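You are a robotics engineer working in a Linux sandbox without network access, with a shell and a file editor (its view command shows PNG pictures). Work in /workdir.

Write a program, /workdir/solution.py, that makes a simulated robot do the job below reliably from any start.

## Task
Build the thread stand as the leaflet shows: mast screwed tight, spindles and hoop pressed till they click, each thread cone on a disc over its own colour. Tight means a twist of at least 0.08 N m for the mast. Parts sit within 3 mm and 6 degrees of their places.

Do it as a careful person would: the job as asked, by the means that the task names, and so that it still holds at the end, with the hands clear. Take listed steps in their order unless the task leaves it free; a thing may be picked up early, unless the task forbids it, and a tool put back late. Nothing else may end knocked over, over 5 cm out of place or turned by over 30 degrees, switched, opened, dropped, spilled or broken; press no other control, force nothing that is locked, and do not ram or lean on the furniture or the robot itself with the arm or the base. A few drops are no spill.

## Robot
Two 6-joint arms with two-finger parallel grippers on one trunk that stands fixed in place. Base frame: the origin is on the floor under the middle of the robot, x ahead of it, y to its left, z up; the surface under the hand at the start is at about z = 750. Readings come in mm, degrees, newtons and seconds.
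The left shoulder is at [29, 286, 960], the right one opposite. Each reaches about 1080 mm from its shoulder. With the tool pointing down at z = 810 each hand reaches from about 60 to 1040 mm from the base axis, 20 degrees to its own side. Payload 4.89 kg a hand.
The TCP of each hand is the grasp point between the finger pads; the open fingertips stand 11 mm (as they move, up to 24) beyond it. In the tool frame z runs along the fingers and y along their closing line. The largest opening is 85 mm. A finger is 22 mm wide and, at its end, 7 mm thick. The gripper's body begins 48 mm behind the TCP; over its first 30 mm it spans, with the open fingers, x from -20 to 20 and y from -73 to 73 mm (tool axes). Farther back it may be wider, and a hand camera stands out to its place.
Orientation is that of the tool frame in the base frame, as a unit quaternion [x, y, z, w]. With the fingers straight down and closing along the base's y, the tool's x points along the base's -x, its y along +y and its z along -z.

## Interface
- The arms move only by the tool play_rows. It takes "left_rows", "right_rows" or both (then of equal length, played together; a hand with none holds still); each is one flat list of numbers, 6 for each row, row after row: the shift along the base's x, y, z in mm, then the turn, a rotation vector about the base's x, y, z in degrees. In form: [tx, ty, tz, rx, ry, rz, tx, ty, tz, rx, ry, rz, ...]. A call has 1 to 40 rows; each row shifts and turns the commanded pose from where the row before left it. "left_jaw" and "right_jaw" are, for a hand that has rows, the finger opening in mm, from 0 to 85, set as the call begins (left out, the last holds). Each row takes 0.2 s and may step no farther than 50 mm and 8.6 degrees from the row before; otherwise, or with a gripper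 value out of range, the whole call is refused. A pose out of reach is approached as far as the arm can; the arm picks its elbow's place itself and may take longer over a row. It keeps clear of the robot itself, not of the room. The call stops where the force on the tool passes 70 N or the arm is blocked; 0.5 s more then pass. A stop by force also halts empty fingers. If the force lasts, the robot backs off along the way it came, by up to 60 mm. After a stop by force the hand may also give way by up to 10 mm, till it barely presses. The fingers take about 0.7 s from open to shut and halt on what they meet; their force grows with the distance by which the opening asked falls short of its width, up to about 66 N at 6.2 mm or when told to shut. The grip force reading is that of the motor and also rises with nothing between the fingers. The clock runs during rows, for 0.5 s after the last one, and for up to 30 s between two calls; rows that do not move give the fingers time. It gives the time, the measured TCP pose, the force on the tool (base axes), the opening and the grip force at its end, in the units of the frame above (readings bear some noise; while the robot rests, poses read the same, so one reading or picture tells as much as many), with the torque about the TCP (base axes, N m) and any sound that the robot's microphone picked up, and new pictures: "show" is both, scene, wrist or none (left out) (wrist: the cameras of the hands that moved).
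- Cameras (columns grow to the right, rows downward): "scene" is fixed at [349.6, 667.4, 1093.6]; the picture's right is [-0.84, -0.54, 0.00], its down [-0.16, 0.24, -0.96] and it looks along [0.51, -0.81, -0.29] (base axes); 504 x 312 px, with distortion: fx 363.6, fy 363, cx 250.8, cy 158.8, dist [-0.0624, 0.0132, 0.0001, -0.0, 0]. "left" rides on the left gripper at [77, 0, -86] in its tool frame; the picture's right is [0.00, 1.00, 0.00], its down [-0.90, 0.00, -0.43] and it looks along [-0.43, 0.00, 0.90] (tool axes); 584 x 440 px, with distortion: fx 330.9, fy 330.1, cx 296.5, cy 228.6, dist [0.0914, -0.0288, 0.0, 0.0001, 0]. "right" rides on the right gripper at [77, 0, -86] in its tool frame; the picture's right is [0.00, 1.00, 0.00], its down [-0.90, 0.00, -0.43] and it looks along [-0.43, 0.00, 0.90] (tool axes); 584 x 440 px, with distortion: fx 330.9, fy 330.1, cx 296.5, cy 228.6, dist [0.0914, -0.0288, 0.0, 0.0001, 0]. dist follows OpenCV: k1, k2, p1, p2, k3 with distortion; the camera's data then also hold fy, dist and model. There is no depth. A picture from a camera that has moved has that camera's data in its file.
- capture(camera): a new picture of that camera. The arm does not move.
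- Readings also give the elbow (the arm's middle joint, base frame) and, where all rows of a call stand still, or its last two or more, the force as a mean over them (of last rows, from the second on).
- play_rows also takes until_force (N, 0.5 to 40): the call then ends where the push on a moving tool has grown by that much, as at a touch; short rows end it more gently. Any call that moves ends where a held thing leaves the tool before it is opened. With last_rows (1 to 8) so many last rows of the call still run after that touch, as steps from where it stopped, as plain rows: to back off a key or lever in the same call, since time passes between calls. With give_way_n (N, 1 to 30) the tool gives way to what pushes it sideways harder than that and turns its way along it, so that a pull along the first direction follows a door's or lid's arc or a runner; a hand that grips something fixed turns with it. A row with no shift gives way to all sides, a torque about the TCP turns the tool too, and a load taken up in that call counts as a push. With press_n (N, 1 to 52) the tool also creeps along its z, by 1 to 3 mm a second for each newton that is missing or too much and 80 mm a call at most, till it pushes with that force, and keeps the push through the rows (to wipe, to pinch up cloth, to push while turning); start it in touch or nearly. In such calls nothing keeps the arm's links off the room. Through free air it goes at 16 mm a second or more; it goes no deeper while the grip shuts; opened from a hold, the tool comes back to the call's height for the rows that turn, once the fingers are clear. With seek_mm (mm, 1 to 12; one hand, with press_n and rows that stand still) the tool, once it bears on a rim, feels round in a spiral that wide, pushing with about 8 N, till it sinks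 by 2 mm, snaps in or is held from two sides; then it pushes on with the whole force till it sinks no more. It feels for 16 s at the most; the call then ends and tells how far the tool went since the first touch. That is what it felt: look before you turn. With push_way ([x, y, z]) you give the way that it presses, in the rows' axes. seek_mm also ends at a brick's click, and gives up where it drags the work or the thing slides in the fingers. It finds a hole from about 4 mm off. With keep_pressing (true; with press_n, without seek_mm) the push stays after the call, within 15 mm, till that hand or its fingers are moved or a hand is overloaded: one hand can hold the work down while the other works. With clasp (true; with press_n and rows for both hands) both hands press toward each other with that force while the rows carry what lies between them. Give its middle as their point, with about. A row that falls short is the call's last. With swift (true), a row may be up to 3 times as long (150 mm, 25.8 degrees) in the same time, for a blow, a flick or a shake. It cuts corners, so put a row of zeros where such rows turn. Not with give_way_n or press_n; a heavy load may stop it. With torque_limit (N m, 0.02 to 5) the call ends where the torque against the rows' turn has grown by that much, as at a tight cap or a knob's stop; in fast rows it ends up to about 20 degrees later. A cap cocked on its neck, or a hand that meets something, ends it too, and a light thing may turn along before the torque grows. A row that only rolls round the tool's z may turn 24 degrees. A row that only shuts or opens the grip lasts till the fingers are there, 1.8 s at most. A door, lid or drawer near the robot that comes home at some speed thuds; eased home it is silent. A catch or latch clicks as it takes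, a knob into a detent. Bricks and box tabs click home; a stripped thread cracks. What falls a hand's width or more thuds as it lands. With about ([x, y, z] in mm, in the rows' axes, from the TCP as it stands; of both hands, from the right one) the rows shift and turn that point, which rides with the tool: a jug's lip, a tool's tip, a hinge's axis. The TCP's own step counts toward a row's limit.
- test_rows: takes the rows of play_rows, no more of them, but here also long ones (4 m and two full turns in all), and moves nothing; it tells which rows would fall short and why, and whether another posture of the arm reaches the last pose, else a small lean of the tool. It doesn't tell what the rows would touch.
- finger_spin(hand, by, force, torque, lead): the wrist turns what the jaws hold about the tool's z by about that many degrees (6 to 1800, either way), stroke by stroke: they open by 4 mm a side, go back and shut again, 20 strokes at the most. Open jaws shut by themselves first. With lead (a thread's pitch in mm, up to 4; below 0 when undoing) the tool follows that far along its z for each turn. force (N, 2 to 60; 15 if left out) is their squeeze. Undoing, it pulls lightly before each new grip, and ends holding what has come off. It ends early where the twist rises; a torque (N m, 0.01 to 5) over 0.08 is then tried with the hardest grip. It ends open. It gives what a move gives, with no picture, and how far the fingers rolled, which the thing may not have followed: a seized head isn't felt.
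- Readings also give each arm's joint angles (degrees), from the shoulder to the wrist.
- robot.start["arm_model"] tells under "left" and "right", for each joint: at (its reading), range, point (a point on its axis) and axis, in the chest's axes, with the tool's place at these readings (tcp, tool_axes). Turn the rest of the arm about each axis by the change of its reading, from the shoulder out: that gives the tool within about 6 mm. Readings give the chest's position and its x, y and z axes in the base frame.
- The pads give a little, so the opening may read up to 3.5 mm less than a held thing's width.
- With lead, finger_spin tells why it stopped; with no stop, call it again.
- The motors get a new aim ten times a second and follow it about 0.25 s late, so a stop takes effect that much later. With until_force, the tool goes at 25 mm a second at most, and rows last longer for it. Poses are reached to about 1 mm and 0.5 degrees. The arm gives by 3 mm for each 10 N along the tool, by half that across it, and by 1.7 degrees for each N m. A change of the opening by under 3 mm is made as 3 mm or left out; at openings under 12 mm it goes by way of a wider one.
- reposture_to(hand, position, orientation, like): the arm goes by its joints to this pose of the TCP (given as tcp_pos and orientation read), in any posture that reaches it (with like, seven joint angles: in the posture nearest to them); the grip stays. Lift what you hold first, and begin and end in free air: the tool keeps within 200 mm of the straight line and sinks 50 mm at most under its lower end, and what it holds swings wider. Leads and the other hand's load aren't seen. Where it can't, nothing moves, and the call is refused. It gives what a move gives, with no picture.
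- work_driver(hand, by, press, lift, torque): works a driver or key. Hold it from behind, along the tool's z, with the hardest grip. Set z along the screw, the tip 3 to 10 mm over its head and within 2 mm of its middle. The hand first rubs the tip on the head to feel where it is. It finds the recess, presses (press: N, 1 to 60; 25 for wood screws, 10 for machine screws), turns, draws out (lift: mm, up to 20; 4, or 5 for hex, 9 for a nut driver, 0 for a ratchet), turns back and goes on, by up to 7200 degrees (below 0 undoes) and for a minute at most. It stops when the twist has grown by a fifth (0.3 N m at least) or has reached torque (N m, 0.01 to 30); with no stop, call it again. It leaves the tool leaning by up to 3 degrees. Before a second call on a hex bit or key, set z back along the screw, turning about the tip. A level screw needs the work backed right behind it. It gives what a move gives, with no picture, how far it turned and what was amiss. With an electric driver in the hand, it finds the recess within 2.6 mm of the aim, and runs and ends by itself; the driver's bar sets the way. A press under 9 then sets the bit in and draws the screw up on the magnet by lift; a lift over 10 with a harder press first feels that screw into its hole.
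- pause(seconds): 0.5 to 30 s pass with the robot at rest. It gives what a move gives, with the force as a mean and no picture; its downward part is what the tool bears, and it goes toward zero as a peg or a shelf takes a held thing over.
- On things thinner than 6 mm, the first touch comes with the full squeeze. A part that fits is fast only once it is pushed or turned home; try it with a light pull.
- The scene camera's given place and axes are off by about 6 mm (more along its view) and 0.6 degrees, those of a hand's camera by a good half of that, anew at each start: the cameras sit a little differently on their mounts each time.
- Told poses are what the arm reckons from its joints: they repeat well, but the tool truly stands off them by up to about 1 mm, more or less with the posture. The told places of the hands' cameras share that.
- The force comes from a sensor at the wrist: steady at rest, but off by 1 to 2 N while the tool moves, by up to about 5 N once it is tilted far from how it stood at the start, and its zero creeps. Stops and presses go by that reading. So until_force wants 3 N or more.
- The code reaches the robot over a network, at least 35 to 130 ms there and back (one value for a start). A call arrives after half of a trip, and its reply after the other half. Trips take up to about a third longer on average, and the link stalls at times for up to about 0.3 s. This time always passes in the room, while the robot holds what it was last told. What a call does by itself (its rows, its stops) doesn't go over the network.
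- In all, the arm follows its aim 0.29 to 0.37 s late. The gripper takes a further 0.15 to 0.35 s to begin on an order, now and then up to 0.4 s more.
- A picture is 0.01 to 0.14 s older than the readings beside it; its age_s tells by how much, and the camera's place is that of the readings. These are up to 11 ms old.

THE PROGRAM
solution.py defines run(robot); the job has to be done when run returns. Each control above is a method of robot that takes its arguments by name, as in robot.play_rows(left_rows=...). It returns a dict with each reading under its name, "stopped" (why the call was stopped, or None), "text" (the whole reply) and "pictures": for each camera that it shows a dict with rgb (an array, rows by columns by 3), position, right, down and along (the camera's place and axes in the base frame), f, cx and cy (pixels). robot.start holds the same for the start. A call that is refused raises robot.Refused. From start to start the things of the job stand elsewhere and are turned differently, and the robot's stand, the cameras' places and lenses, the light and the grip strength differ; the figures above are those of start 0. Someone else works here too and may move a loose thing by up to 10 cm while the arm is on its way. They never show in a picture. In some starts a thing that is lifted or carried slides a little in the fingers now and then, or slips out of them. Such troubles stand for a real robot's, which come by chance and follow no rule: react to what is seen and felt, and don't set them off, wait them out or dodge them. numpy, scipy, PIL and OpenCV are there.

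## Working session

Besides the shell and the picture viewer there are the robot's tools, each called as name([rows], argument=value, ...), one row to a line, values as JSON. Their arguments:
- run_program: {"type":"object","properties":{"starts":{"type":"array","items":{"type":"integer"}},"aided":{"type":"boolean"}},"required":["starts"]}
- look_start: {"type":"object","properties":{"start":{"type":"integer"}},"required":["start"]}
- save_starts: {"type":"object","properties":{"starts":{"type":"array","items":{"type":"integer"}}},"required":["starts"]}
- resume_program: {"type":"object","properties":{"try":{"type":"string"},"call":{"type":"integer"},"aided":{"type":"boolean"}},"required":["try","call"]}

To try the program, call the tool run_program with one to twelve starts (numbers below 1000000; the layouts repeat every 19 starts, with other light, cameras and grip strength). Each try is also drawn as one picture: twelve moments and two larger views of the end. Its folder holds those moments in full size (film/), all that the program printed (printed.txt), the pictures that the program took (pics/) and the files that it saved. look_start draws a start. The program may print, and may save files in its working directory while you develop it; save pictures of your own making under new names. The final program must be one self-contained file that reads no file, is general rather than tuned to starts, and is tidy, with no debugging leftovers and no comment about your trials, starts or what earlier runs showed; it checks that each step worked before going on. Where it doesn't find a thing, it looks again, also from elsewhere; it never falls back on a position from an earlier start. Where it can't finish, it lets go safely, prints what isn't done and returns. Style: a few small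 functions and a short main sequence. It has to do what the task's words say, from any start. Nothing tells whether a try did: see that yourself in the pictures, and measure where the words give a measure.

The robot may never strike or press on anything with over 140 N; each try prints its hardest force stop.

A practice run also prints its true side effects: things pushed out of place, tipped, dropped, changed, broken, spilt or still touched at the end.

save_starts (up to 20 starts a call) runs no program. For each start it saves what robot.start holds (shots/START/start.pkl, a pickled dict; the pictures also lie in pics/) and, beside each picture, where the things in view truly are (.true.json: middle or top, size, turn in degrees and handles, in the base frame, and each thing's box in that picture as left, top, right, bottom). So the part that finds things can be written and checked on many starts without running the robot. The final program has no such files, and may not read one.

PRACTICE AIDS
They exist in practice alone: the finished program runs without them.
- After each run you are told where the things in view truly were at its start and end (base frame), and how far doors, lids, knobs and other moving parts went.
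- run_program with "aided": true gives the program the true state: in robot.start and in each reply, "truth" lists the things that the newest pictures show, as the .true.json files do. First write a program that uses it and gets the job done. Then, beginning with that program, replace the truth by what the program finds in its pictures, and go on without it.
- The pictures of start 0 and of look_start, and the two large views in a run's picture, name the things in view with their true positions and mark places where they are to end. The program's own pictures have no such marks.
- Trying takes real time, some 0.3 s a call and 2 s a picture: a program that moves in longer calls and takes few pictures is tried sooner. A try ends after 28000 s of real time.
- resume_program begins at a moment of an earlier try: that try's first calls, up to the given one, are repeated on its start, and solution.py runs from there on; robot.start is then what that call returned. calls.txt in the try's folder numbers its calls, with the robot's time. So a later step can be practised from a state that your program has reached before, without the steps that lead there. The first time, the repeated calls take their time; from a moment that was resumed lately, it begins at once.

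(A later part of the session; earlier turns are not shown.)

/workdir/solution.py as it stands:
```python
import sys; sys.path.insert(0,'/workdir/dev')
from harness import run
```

run_program(starts=[125,126,129,131,132,114,116,118,120,122], aided=true)

```text
start 125: the program ran to its end; ended at 1220 s after 482 calls; force stops 1, the hardest at 70 N; side effects: none; picture: runs/023_start125/film.png
truly, at the start (base frame, mm): thread stand base middle [770.0, 20.0, 768.0], turned -88.0 degrees; cone disc middle [600.0, 332.0, 763.0], turned -90.0 degrees; purple thread cone middle [827.0, 264.0, 792.0], turned -90.0 degrees; cone disc middle [600.0, 264.0, 763.0], turned -90.0 degrees; yellow thread cone middle [755.0, 332.0, 792.0], turned -90.0 degrees; cone disc middle [601.0, 196.0, 763.0], turned -90.0 degrees; green thread cone middle [825.0, 186.0, 792.0], turned 7.0 degrees; cone disc middle [669.0, 350.0, 763.0], turned 96.0 degrees; cream thread cone middle [756.0, 196.0, 792.0], turned -90.0 degrees; cone disc middle [672.0, 264.0, 763.0], turned -90.0 degrees; red thread cone middle [827.0, 332.0, 792.0], turned -90.0 degrees; cone disc middle [698.0, 201.0, 763.0], turned 169.0 degrees; blue thread cone middle [738.0, 266.0, 792.0], turned 136.0 degrees; spindle middle [731.0, -147.0, 813.0], turned -91.0 degrees; spindle middle [730.0, -197.0, 813.0], turned -91.0 degrees; spindle middle [729.0, -247.0, 813.0], turned -91.0 degrees
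truly, at the end (base frame, mm): thread stand base middle [731.0, 18.0, 768.0], turned -86.0 degrees; cone disc middle [788.0, -10.0, 786.0], turned -76.0 degrees; purple thread cone middle [673.0, 46.0, 826.0], turned -117.0 degrees; cone disc middle [784.0, 54.0, 786.0], turned 167.0 degrees; yellow thread cone middle [678.0, -18.0, 826.0], turned -134.0 degrees; cone disc middle [727.0, 82.0, 786.0], turned -164.0 degrees; green thread cone middle [735.0, -46.0, 825.0], turned -20.0 degrees; cone disc middle [673.0, 47.0, 786.0], turned 10.0 degrees; cream thread cone middle [788.0, -10.0, 826.0], turned -146.0 degrees; cone disc middle [678.0, -18.0, 786.0], turned -39.0 degrees; red thread cone middle [784.0, 54.0, 826.0], turned 27.0 degrees; cone disc middle [735.0, -46.0, 786.0], turned -103.0 degrees; blue thread cone middle [726.0, 82.0, 826.0], turned 40.0 degrees; spindle middle [727.0, 82.0, 817.0], turned -140.0 degrees; spindle middle [784.0, 54.0, 817.0], turned -47.0 degrees; spindle middle [788.0, -10.0, 817.0], turned -26.0 degrees
t1094 Trouble: the cone slipped out of the fingers.
t1211 The stand is built.

start 126: the program ran to its end; ended at 1119 s after 415 calls; force stops 1, the hardest at 70 N; side effects: none; picture: runs/023_start126/film.png
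truly, at the start (base frame, mm): thread stand base middle [631.0, 12.0, 768.0], turned -81.0 degrees; cone disc middle [555.0, 362.0, 763.0], turned -7.0 degrees; purple thread cone middle [774.0, 263.0, 792.0], turned -91.0 degrees; cone disc middle [547.0, 269.0, 763.0], turned -91.0 degrees; yellow thread cone middle [704.0, 333.0, 792.0], turned -91.0 degrees; cone disc middle [545.0, 201.0, 763.0], turned -91.0 degrees; green thread cone middle [802.0, 190.0, 792.0], turned 9.0 degrees; cone disc middle [621.0, 335.0, 763.0], turned -91.0 degrees; cream thread cone middle [700.0, 197.0, 792.0], turned -91.0 degrees; cone disc middle [619.0, 267.0, 763.0], turned -91.0 degrees; red thread cone middle [776.0, 331.0, 792.0], turned -91.0 degrees; cone disc middle [617.0, 199.0, 763.0], turned -91.0 degrees; blue thread cone middle [702.0, 265.0, 792.0], turned -91.0 degrees; spindle middle [665.0, -150.0, 813.0], turned -90.0 degrees; spindle middle [665.0, -200.0, 813.0], turned -90.0 degrees; spindle middle [665.0, -250.0, 813.0], turned -90.0 degrees
truly, at the end (base frame, mm): thread stand base middle [631.0, 12.0, 768.0], turned -81.0 degrees; cone disc middle [621.0, 76.0, 786.0], turned 165.0 degrees; purple thread cone middle [571.0, 34.0, 826.0], turned -112.0 degrees; cone disc middle [681.0, 52.0, 786.0], turned 141.0 degrees; yellow thread cone middle [582.0, -28.0, 825.0], turned -122.0 degrees; cone disc middle [691.0, -11.0, 786.0], turned -95.0 degrees; green thread cone middle [642.0, -50.0, 826.0], turned 58.0 degrees; cone disc middle [641.0, -51.0, 786.0], turned -38.0 degrees; cream thread cone middle [690.0, -10.0, 825.0], turned -172.0 degrees; cone disc middle [581.0, -29.0, 786.0], turned -92.0 degrees; red thread cone middle [680.0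, 53.0, 825.0], turned 48.0 degrees; cone disc middle [571.0, 35.0, 786.0], turned -144.0 degrees; blue thread cone middle [621.0, 76.0, 826.0], turned 128.0 degrees; spindle middle [681.0, 52.0, 817.0], turned -90.0 degrees; spindle middle [691.0, -11.0, 817.0], turned -111.0 degrees; spindle middle [621.0, 75.0, 817.0], turned -41.0 degrees
t1110 The stand is built.

start 129: the program ran to its end; ended at 1214 s after 443 calls; force stops 0; side effects: none; picture: runs/023_start129/film.png
truly, at the start (base frame, mm): thread stand base middle [773.0, 76.0, 768.0], turned 1.0 degrees; cone disc middle [711.0, 364.0, 763.0], turned 103.0 degrees; purple thread cone middle [927.0, 301.0, 792.0], turned -91.0 degrees; cone disc middle [700.0, 306.0, 763.0], turned -91.0 degrees; yellow thread cone middle [857.0, 370.0, 792.0], turned -91.0 degrees; cone disc middle [699.0, 238.0, 763.0], turned -91.0 degrees; green thread cone middle [926.0, 233.0, 792.0], turned -91.0 degrees; cone disc middle [774.0, 372.0, 763.0], turned -91.0 degrees; cream thread cone middle [854.0, 234.0, 792.0], turned -91.0 degrees; cone disc middle [772.0, 304.0, 763.0], turned -91.0 degrees; red thread cone middle [929.0, 369.0, 792.0], turned -91.0 degrees; cone disc middle [771.0, 236.0, 763.0], turned -91.0 degrees; blue thread cone middle [855.0, 302.0, 792.0], turned -91.0 degrees; spindle middle [815.0, -100.0, 813.0], turned -90.0 degrees; spindle middle [815.0, -150.0, 813.0], turned -90.0 degrees; spindle middle [815.0, -200.0, 813.0], turned -90.0 degrees
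truly, at the end (base frame, mm): thread stand base middle [693.0, 75.0, 768.0], turned 3.0 degrees; cone disc middle [658.0, 128.0, 786.0], turned -5.0 degrees; purple thread cone middle [665.0, 17.0, 825.0], turned -18.0 degrees; cone disc middle [722.0, 133.0, 786.0], turned 110.0 degrees; yellow thread cone middle [730.0, 21.0, 826.0], turned 62.0 degrees; cone disc middle [757.0, 79.0, 786.0], turned -105.0 degrees; green thread cone middle [758.0, 78.0, 825.0], turned 32.0 degrees; cone disc middle [729.0, 21.0, 786.0], turned -42.0 degrees; cream thread cone middle [722.0, 133.0, 826.0], turned 148.0 degrees; cone disc middle [665.0, 17.0, 786.0], turned -64.0 degrees; red thread cone middle [658.0, 128.0, 826.0], turned 132.0 degrees; cone disc middle [629.0, 71.0, 786.0], turned -133.0 degrees; blue thread cone middle [630.0, 71.0, 825.0], turned -98.0 degrees; spindle middle [722.0, 132.0, 817.0], turned -156.0 degrees; spindle middle [757.0, 79.0, 817.0], turned -86.0 degrees; spindle middle [658.0, 128.0, 817.0], turned 86.0 degrees
t219 Trouble: the mast has slid in the fingers.
t930 Trouble: the cone is not where it was.
t1204 The stand is built.

start 131: the program ran to its end; ended at 1147 s after 443 calls; force stops 0; side effects: none; picture: runs/023_start131/film.png
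truly, at the start (base frame, mm): thread stand base middle [772.0, -83.0, 768.0], turned -89.0 degrees; cone disc middle [602.0, 224.0, 763.0], turned -91.0 degrees; purple thread cone middle [827.0, 150.0, 792.0], turned -91.0 degrees; cone disc middle [601.0, 156.0, 763.0], turned -91.0 degrees; yellow thread cone middle [757.0, 220.0, 792.0], turned -91.0 degrees; cone disc middle [599.0, 88.0, 763.0], turned -91.0 degrees; green thread cone middle [826.0, 83.0, 792.0], turned -91.0 degrees; cone disc middle [683.0, 215.0, 763.0], turned 3.0 degrees; cream thread cone middle [754.0, 84.0, 792.0], turned -91.0 degrees; cone disc middle [672.0, 154.0, 763.0], turned -91.0 degrees; red thread cone middle [858.0, 217.0, 792.0], turned 52.0 degrees; cone disc middle [664.0, 78.0, 763.0], turned 44.0 degrees; blue thread cone middle [755.0, 152.0, 792.0], turned -91.0 degrees; spindle middle [712.0, -243.0, 813.0], turned -88.0 degrees; spindle middle [714.0, -293.0, 813.0], turned -88.0 degrees; spindle middle [717.0, -343.0, 813.0], turned -88.0 degrees
truly, at the end (base frame, mm): thread stand base middle [684.0, -79.0, 768.0], turned -93.0 degrees; cone disc middle [688.0, -15.0, 786.0], turned 79.0 degrees; purple thread cone middle [631.0, -45.0, 825.0], turned -95.0 degrees; cone disc middle [741.0, -50.0, 786.0], turned -142.0 degrees; yellow thread cone middle [628.0, -108.0, 826.0], turned -155.0 degrees; cone disc middle [737.0, -113.0, 786.0], turned 43.0 degrees; green thread cone middle [681.0, -143.0, 826.0], turned -65.0 degrees; cone disc middle [680.0, -142.0, 786.0], turned 39.0 degrees; cream thread cone middle [737.0, -113.0, 826.0], turned -54.0 degrees; cone disc middle [627.0, -108.0, 786.0], turned -97.0 degrees; red thread cone middle [740.0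, -49.0, 825.0], turned 140.0 degrees; cone disc middle [630.0, -44.0, 786.0], turned 7.0 degrees; blue thread cone middle [687.0, -16.0, 826.0], turned -130.0 degrees; spindle middle [738.0, -114.0, 817.0], turned -130.0 degrees; spindle middle [741.0, -50.0, 817.0], turned -161.0 degrees; spindle middle [688.0, -15.0, 817.0], turned -51.0 degrees
t684 Trouble: the disc has slid in the fingers.
t922 Trouble: the cone slipped out of the fingers.
t1139 The stand is built.

start 132: the program ran to its end; ended at 1140 s after 433 calls; force stops 1, the hardest at 70 N; side effects: none; picture: runs/023_start132/film.png
truly, at the start (base frame, mm): thread stand base middle [818.0, 71.0, 768.0], turned -92.0 degrees; cone disc middle [628.0, 404.0, 762.0], turned 127.0 degrees; purple thread cone middle [877.0, 300.0, 792.0], turned -90.0 degrees; cone disc middle [650.0, 300.0, 763.0], turned -90.0 degrees; yellow thread cone middle [805.0, 368.0, 792.0], turned -90.0 degrees; cone disc middle [650.0, 232.0, 763.0], turned -90.0 degrees; green thread cone middle [908.0, 213.0, 792.0], turned 0.0 degrees; cone disc middle [711.0, 394.0, 763.0], turned 65.0 degrees; cream thread cone middle [805.0, 232.0, 792.0], turned -90.0 degrees; cone disc middle [722.0, 300.0, 763.0], turned -90.0 degrees; red thread cone middle [894.0, 389.0, 792.0], turned -138.0 degrees; cone disc middle [722.0, 232.0, 763.0], turned -90.0 degrees; blue thread cone middle [783.0, 300.0, 792.0], turned -24.0 degrees; spindle middle [793.0, -102.0, 813.0], turned -91.0 degrees; spindle middle [792.0, -152.0, 813.0], turned -91.0 degrees; spindle middle [791.0, -202.0, 813.0], turned -91.0 degrees
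truly, at the end (base frame, mm): thread stand base middle [699.0, 66.0, 768.0], turned -87.0 degrees; cone disc middle [756.0, 37.0, 786.0], turned -179.0 degrees; purple thread cone middle [642.0, 95.0, 825.0], turned -117.0 degrees; cone disc middle [695.0, 130.0, 786.0], turned -177.0 degrees; yellow thread cone middle [646.0, 31.0, 825.0], turned -117.0 degrees; cone disc middle [753.0, 101.0, 786.0], turned 48.0 degrees; green thread cone middle [702.0, 1.0, 826.0], turned 93.0 degrees; cone disc middle [642.0, 94.0, 786.0], turned -45.0 degrees; cream thread cone middle [755.0, 37.0, 826.0], turned -87.0 degrees; cone disc middle [703.0, 2.0, 786.0], turned 5.0 degrees; red thread cone middle [753.0, 100.0, 826.0], turned -136.0 degrees; cone disc middle [645.0, 31.0, 786.0], turned -102.0 degrees; blue thread cone middle [695.0, 130.0, 826.0], turned -1.0 degrees; spindle middle [695.0, 130.0, 817.0], turned -178.0 degrees; spindle middle [753.0, 101.0, 817.0], turned -99.0 degrees; spindle middle [756.0, 37.0, 817.0], turned -68.0 degrees
t424 Trouble: the spindle has slid in the fingers.
t1131 The stand is built.

start 114: the program ran to its end; ended at 1099 s after 414 calls; force stops 0; side effects: none; picture: runs/023_start114/film.png
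truly, at the start (base frame, mm): thread stand base middle [826.0, -34.0, 768.0], turned -79.0 degrees; cone disc middle [650.0, 268.0, 763.0], turned -90.0 degrees; purple thread cone middle [877.0, 200.0, 792.0], turned -90.0 degrees; cone disc middle [650.0, 200.0, 763.0], turned -90.0 degrees; yellow thread cone middle [805.0, 268.0, 792.0], turned -90.0 degrees; cone disc middle [635.0, 126.0, 763.0], turned 176.0 degrees; green thread cone middle [877.0, 132.0, 792.0], turned -90.0 degrees; cone disc middle [712.0, 277.0, 763.0], turned -155.0 degrees; cream thread cone middle [805.0, 132.0, 792.0], turned -90.0 degrees; cone disc middle [722.0, 200.0, 763.0], turned -90.0 degrees; red thread cone middle [860.0, 283.0, 792.0], turned 86.0 degrees; cone disc middle [722.0, 132.0, 763.0], turned -90.0 degrees; blue thread cone middle [805.0, 200.0, 792.0], turned -90.0 degrees; spindle middle [765.0, -200.0, 813.0], turned -90.0 degrees; spindle middle [765.0, -250.0, 813.0], turned -90.0 degrees; spindle middle [765.0, -300.0, 813.0], turned -90.0 degrees
truly, at the end (base frame, mm): thread stand base middle [725.0, -30.0, 768.0], turned -76.0 degrees; cone disc middle [771.0, 14.0, 786.0], turned 91.0 degrees; purple thread cone middle [665.0, -13.0, 826.0], turned -96.0 degrees; cone disc middle [711.0, 32.0, 786.0], turned -179.0 degrees; yellow thread cone middle [679.0, -75.0, 825.0], turned -125.0 degrees; cone disc middle [787.0, -48.0, 786.0], turned -127.0 degrees; green thread cone middle [740.0, -92.0, 826.0], turned 164.0 degrees; cone disc middle [664.0, -13.0, 786.0], turned 111.0 degrees; cream thread cone middle [787.0, -48.0, 826.0], turned -35.0 degrees; cone disc middle [680.0, -74.0, 786.0], turned -3.0 degrees; red thread cone middle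 [772.0, 15.0, 825.0], turned -105.0 degrees; cone disc middle [741.0, -92.0, 786.0], turned -48.0 degrees; blue thread cone middle [710.0, 33.0, 825.0], turned -6.0 degrees; spindle middle [787.0, -48.0, 817.0], turned -116.0 degrees; spindle middle [664.0, -13.0, 817.0], turned -106.0 degrees; spindle middle [679.0, -75.0, 817.0], turned -136.0 degrees
t1090 The stand is built.

start 116: the program ran to its end; ended at 1120 s after 428 calls; force stops 0; side effects: none; picture: runs/023_start116/film.png
truly, at the start (base frame, mm): thread stand base middle [719.0, -100.0, 768.0], turned 3.0 degrees; cone disc middle [550.0, 218.0, 763.0], turned -90.0 degrees; purple thread cone middle [777.0, 150.0, 792.0], turned -90.0 degrees; cone disc middle [550.0, 150.0, 763.0], turned -90.0 degrees; yellow thread cone middle [705.0, 218.0, 792.0], turned -90.0 degrees; cone disc middle [555.0, 68.0, 763.0], turned 12.0 degrees; green thread cone middle [825.0, 3.0, 768.0], turned 9.0 degrees; cone disc middle [622.0, 218.0, 763.0], turned -90.0 degrees; cream thread cone middle [705.0, 82.0, 792.0], turned -90.0 degrees; cone disc middle [622.0, 150.0, 763.0], turned -90.0 degrees; red thread cone middle [777.0, 218.0, 792.0], turned -90.0 degrees; cone disc middle [622.0, 82.0, 763.0], turned -90.0 degrees; blue thread cone middle [699.0, 141.0, 792.0], turned 92.0 degrees; spindle middle [665.0, -250.0, 813.0], turned -90.0 degrees; spindle middle [665.0, -300.0, 813.0], turned -90.0 degrees; spindle middle [665.0, -350.0, 813.0], turned -90.0 degrees
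truly, at the end (base frame, mm): thread stand base middle [672.0, -99.0, 768.0], turned -3.0 degrees; cone disc middle [736.0, -102.0, 786.0], turned 86.0 degrees; purple thread cone middle [637.0, -153.0, 825.0], turned -22.0 degrees; cone disc middle [706.0, -45.0, 786.0], turned 148.0 degrees; yellow thread cone middle [701.0, -157.0, 826.0], turned 147.0 degrees; cone disc middle [642.0, -42.0, 786.0], turned -45.0 degrees; green thread cone middle [737.0, -101.0, 826.0], turned 25.0 degrees; cone disc middle [608.0, -96.0, 786.0], turned -167.0 degrees; cream thread cone middle [707.0, -45.0, 826.0], turned -164.0 degrees; cone disc middle [637.0, -152.0, 786.0], turned -77.0 degrees; red thread cone middle [643.0, -43.0, 826.0], turned 117.0 degrees; cone disc middle [701.0, -155.0, 786.0], turned -34.0 degrees; blue thread cone middle [608.0, -96.0, 826.0], turned 89.0 degrees; spindle middle [736.0, -102.0, 817.0], turned 168.0 degrees; spindle middle [701.0, -156.0, 817.0], turned -103.0 degrees; spindle middle [637.0, -152.0, 817.0], turned -123.0 degrees
t1112 The stand is built.

start 118: the program ran to its end; ended at 1114 s after 429 calls; force stops 0; side effects: none; picture: runs/023_start118/film.png
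truly, at the start (base frame, mm): thread stand base middle [753.0, 63.0, 768.0], turned 170.0 degrees; cone disc middle [605.0, 411.0, 760.0], turned -95.0 degrees; purple thread cone middle [827.0, 300.0, 792.0], turned -90.0 degrees; cone disc middle [600.0, 300.0, 763.0], turned -90.0 degrees; yellow thread cone middle [760.0, 381.0, 792.0], turned -160.0 degrees; cone disc middle [600.0, 232.0, 763.0], turned -90.0 degrees; green thread cone middle [827.0, 232.0, 792.0], turned -90.0 degrees; cone disc middle [672.0, 368.0, 763.0], turned -90.0 degrees; cream thread cone middle [755.0, 232.0, 792.0], turned -90.0 degrees; cone disc middle [672.0, 300.0, 763.0], turned -90.0 degrees; red thread cone middle [827.0, 368.0, 792.0], turned -90.0 degrees; cone disc middle [668.0, 219.0, 763.0], turned 13.0 degrees; blue thread cone middle [766.0, 297.0, 792.0], turned 24.0 degrees; spindle middle [715.0, -100.0, 813.0], turned -90.0 degrees; spindle middle [715.0, -150.0, 813.0], turned -90.0 degrees; spindle middle [715.0, -200.0, 813.0], turned -90.0 degrees
truly, at the end (base frame, mm): thread stand base middle [700.0, 63.0, 768.0], turned 168.0 degrees; cone disc middle [720.0, 2.0, 786.0], turned -33.0 degrees; purple thread cone middle [743.0, 111.0, 825.0], turned -42.0 degrees; cone disc middle [743.0, 110.0, 786.0], turned 152.0 degrees; yellow thread cone middle [680.0, 125.0, 826.0], turned 58.0 degrees; cone disc middle [763.0, 50.0, 786.0], turned -86.0 degrees; green thread cone middle [638.0, 77.0, 826.0], turned -102.0 degrees; cone disc middle [657.0, 15.0, 786.0], turned -90.0 degrees; cream thread cone middle [657.0, 16.0, 826.0], turned -53.0 degrees; cone disc middle [637.0, 76.0, 786.0], turned -146.0 degrees; red thread cone middle [720.0,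 3.0, 826.0], turned -23.0 degrees; cone disc middle [681.0, 123.0, 786.0], turned -55.0 degrees; blue thread cone middle [762.0, 51.0, 826.0], turned -38.0 degrees; spindle middle [743.0, 110.0, 817.0], turned -81.0 degrees; spindle middle [657.0, 15.0, 817.0], turned -132.0 degrees; spindle middle [720.0, 2.0, 817.0], turned 178.0 degrees
t784 Trouble: the hand met something on its way to the disc.
t1105 The stand is built.

start 120: the program ran to its end; ended at 1118 s after 424 calls; force stops 0; side effects: none; picture: runs/023_start120/film.png
truly, at the start (base frame, mm): thread stand base middle [827.0, 61.0, 768.0], turned -86.0 degrees; cone disc middle [650.0, 368.0, 763.0], turned -90.0 degrees; purple thread cone middle [877.0, 300.0, 792.0], turned -90.0 degrees; cone disc middle [650.0, 300.0, 763.0], turned -90.0 degrees; yellow thread cone middle [788.0, 365.0, 792.0], turned -116.0 degrees; cone disc middle [650.0, 232.0, 763.0], turned -90.0 degrees; green thread cone middle [877.0, 232.0, 792.0], turned -90.0 degrees; cone disc middle [722.0, 368.0, 763.0], turned -90.0 degrees; cream thread cone middle [805.0, 232.0, 792.0], turned -90.0 degrees; cone disc middle [722.0, 300.0, 763.0], turned -90.0 degrees; red thread cone middle [877.0, 368.0, 792.0], turned -90.0 degrees; cone disc middle [722.0, 232.0, 763.0], turned -90.0 degrees; blue thread cone middle [800.0, 288.0, 792.0], turned -96.0 degrees; spindle middle [764.0, -101.0, 813.0], turned -89.0 degrees; spindle middle [765.0, -151.0, 813.0], turned -89.0 degrees; spindle middle [766.0, -201.0, 813.0], turned -89.0 degrees
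truly, at the end (base frame, mm): thread stand base middle [703.0, 59.0, 768.0], turned -87.0 degrees; cone disc middle [761.0, 30.0, 786.0], turned 43.0 degrees; purple thread cone middle [647.0, 88.0, 826.0], turned -87.0 degrees; cone disc middle [758.0, 94.0, 786.0], turned -135.0 degrees; yellow thread cone middle [651.0, 24.0, 826.0], turned -173.0 degrees; cone disc middle [700.0, 123.0, 786.0], turned -177.0 degrees; green thread cone middle [708.0, -4.0, 826.0], turned -147.0 degrees; cone disc middle [646.0, 88.0, 786.0], turned -164.0 degrees; cream thread cone middle [761.0, 31.0, 826.0], turned -127.0 degrees; cone disc middle [650.0, 24.0, 786.0], turned -31.0 degrees; red thread cone middle [758.0, 94.0, 826.0], turned 33.0 degrees; cone disc middle [707.0, -5.0, 786.0], turned -9.0 degrees; blue thread cone middle [701.0, 123.0, 826.0], turned 176.0 degrees; spindle middle [761.0, 30.0, 817.0], turned -116.0 degrees; spindle middle [757.0, 94.0, 817.0], turned -56.0 degrees; spindle middle [650.0, 24.0, 817.0], turned -56.0 degrees
t1109 The stand is built.

start 122: the program ran to its end; ended at 1150 s after 431 calls; force stops 0; side effects: none; picture: runs/023_start122/film.png
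truly, at the start (base frame, mm): thread stand base middle [647.0, -36.0, 768.0], turned -100.0 degrees; cone disc middle [550.0, 268.0, 763.0], turned -90.0 degrees; purple thread cone middle [796.0, 225.0, 792.0], turned -91.0 degrees; cone disc middle [550.0, 200.0, 763.0], turned -90.0 degrees; yellow thread cone middle [705.0, 268.0, 792.0], turned -90.0 degrees; cone disc middle [538.0, 138.0, 763.0], turned 171.0 degrees; green thread cone middle [808.0, 106.0, 792.0], turned -70.0 degrees; cone disc middle [613.0, 298.0, 763.0], turned 27.0 degrees; cream thread cone middle [705.0, 132.0, 792.0], turned -90.0 degrees; cone disc middle [622.0, 200.0, 763.0], turned -90.0 degrees; red thread cone middle [803.0, 296.0, 792.0], turned 135.0 degrees; cone disc middle [622.0, 132.0, 763.0], turned -90.0 degrees; blue thread cone middle [705.0, 200.0, 792.0], turned -90.0 degrees; spindle middle [665.0, -200.0, 813.0], turned -90.0 degrees; spindle middle [665.0, -250.0, 813.0], turned -90.0 degrees; spindle middle [665.0, -300.0, 813.0], turned -90.0 degrees
truly, at the end (base frame, mm): thread stand base middle [647.0, -36.0, 768.0], turned -100.0 degrees; purple thread cone middle [598.0, 5.0, 825.0], turned -71.0 degrees; yellow thread cone middle [587.0, -58.0, 826.0], turned -136.0 degrees; cone disc middle [707.0, -14.0, 786.0], turned -156.0 degrees; green thread cone middle [636.0, -99.0, 826.0], turned 171.0 degrees; cone disc middle [587.0, -57.0, 786.0], turned -32.0 degrees; cream thread cone middle [696.0, -77.0, 826.0], turned 49.0 degrees; cone disc middle [696.0, -77.0, 786.0], turned 50.0 degrees; red thread cone middle [708.0, -14.0, 826.0], turned -64.0 degrees; cone disc middle [636.0, -99.0, 786.0], turned -67.0 degrees; blue thread cone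 middle [659.0, 27.0, 826.0], turned 129.0 degrees; mast middle [647.0, -36.0, 869.0], turned -83.0 degrees; guide hoop middle [647.0, -36.0, 961.0], turned 19.0 degrees; box lid middle [813.0, 458.0, 850.0], turned -88.0 degrees; spindle board middle [659.0, -270.0, 769.0], turned -90.0 degrees; baseball cap middle [844.0, 454.0, 824.0], its own corners [[715.0, 534.0, 788.0], [715.0, 391.0, 777.0], [923.0, 380.0, 810.0], [920.0, 516.0, 832.0]], 71% lying open
t986 Trouble: the cone is not where it was.
t1141 The stand is built.
```

```bash
cd /workdir; dev/keep 023; for s in 125 126 132; do echo == $s; grep -n "70 N\|passed\|force on the tool pass\|overload" runs/023_start$s/log.txt | cut -c1-420; done; for f in runs/023*/log.txt; do tail -1 $f; done
```

```text
2.0G	/workdir/keep
== 125
244:  #173 t544 r play press_n=30 rows=32 [726.1  84.3 891.7] h-36 l0 F [ 0.9 -0.2  0.7] Mz 0.03 w 0.0 33.3 ['heard: snap', 'stopped in row 5 (right hand): the force on the tool passed its limit at 70 N (the readings are from after the stop); the commanded pose is now the measured one']
== 126
298:  #206 t627 r play press_n=30 rows=32 [643.7 -51.0 891.7] h-31 l0 F [ 0.3 -0.8  1.4] Mz 0.01 w 0.0 44.9 ['heard: snap', 'stopped in row 6 (right hand): the force on the tool passed its limit at 70 N (the readings are from after the stop); the commanded pose is now the measured one']
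== 132
185:  #130 t470 r play press_n=30 rows=32 [752.5 102.0 892.1] h33 l1 F [-0.4  0.9  1.3] Mz 0.02 w 0.0 32.9 ['heard: snap', 'stopped in row 7 (right hand): the force on the tool passed its limit at 70 N (the readings are from after the stop); the commanded pose is now the measured one']
END real 1746 cpu 56 sim 1099
END real 1752 cpu 62 sim 1120
END real 1736 cpu 60 sim 1114
END real 1743 cpu 57 sim 1118
END real 1746 cpu 64 sim 1150
END real 1844 cpu 61 sim 1220
END real 1776 cpu 56 sim 1119
END real 1870 cpu 64 sim 1214
END real 1658 cpu 62 sim 1147
END real 1697 cpu 60 sim 1140
```

```bash
cd /workdir; grep -h EMPTY runs/023*/log.txt | python3 -c "
import sys
for sh in ('disc','cone'):
  pass
L=[l.split() for l in sys.stdin]
import numpy as np
for sh in ('disc','cone'):
  for n in ('1','3'):
    T=[float(l[4]) for l in L if l[1]==sh and l[2]==n]; E=[float(x) for l in L if l[1]==sh and l[2]==n for x in l[5:]]
    if T: print(sh,n,len(T),'true',np.percentile(T,[0,5,25,50]).round(2),'empty',len(E),np.percentile(E or [0],[50,90,97,100]).round(2))
"
```

```text
disc 1 60 true [0.36 0.41 0.46 0.51] empty 150 [0.   0.14 0.23 0.26]
cone 1 60 true [0.5  0.63 0.68 0.72] empty 150 [0.05 0.22 0.27 0.37]
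```

```bash
cd /workdir; cp dev/stand.py solution.py; cp dev/stand.py old/solution_v1.py; cat runs/023_start122/printed.txt | cut -c1-200; head -5 runs/023_start122/calls.txt | cut -c1-200; rm -rf keep/022_start113 keep/022_start99
```

```text
t986 Trouble: the cone is not where it was.
t1141 The stand is built.
1 3.1 s play_rows
2 6.2 s play_rows
3 6.3 s capture
4 11.3 s play_rows
5 11.5 s capture
```

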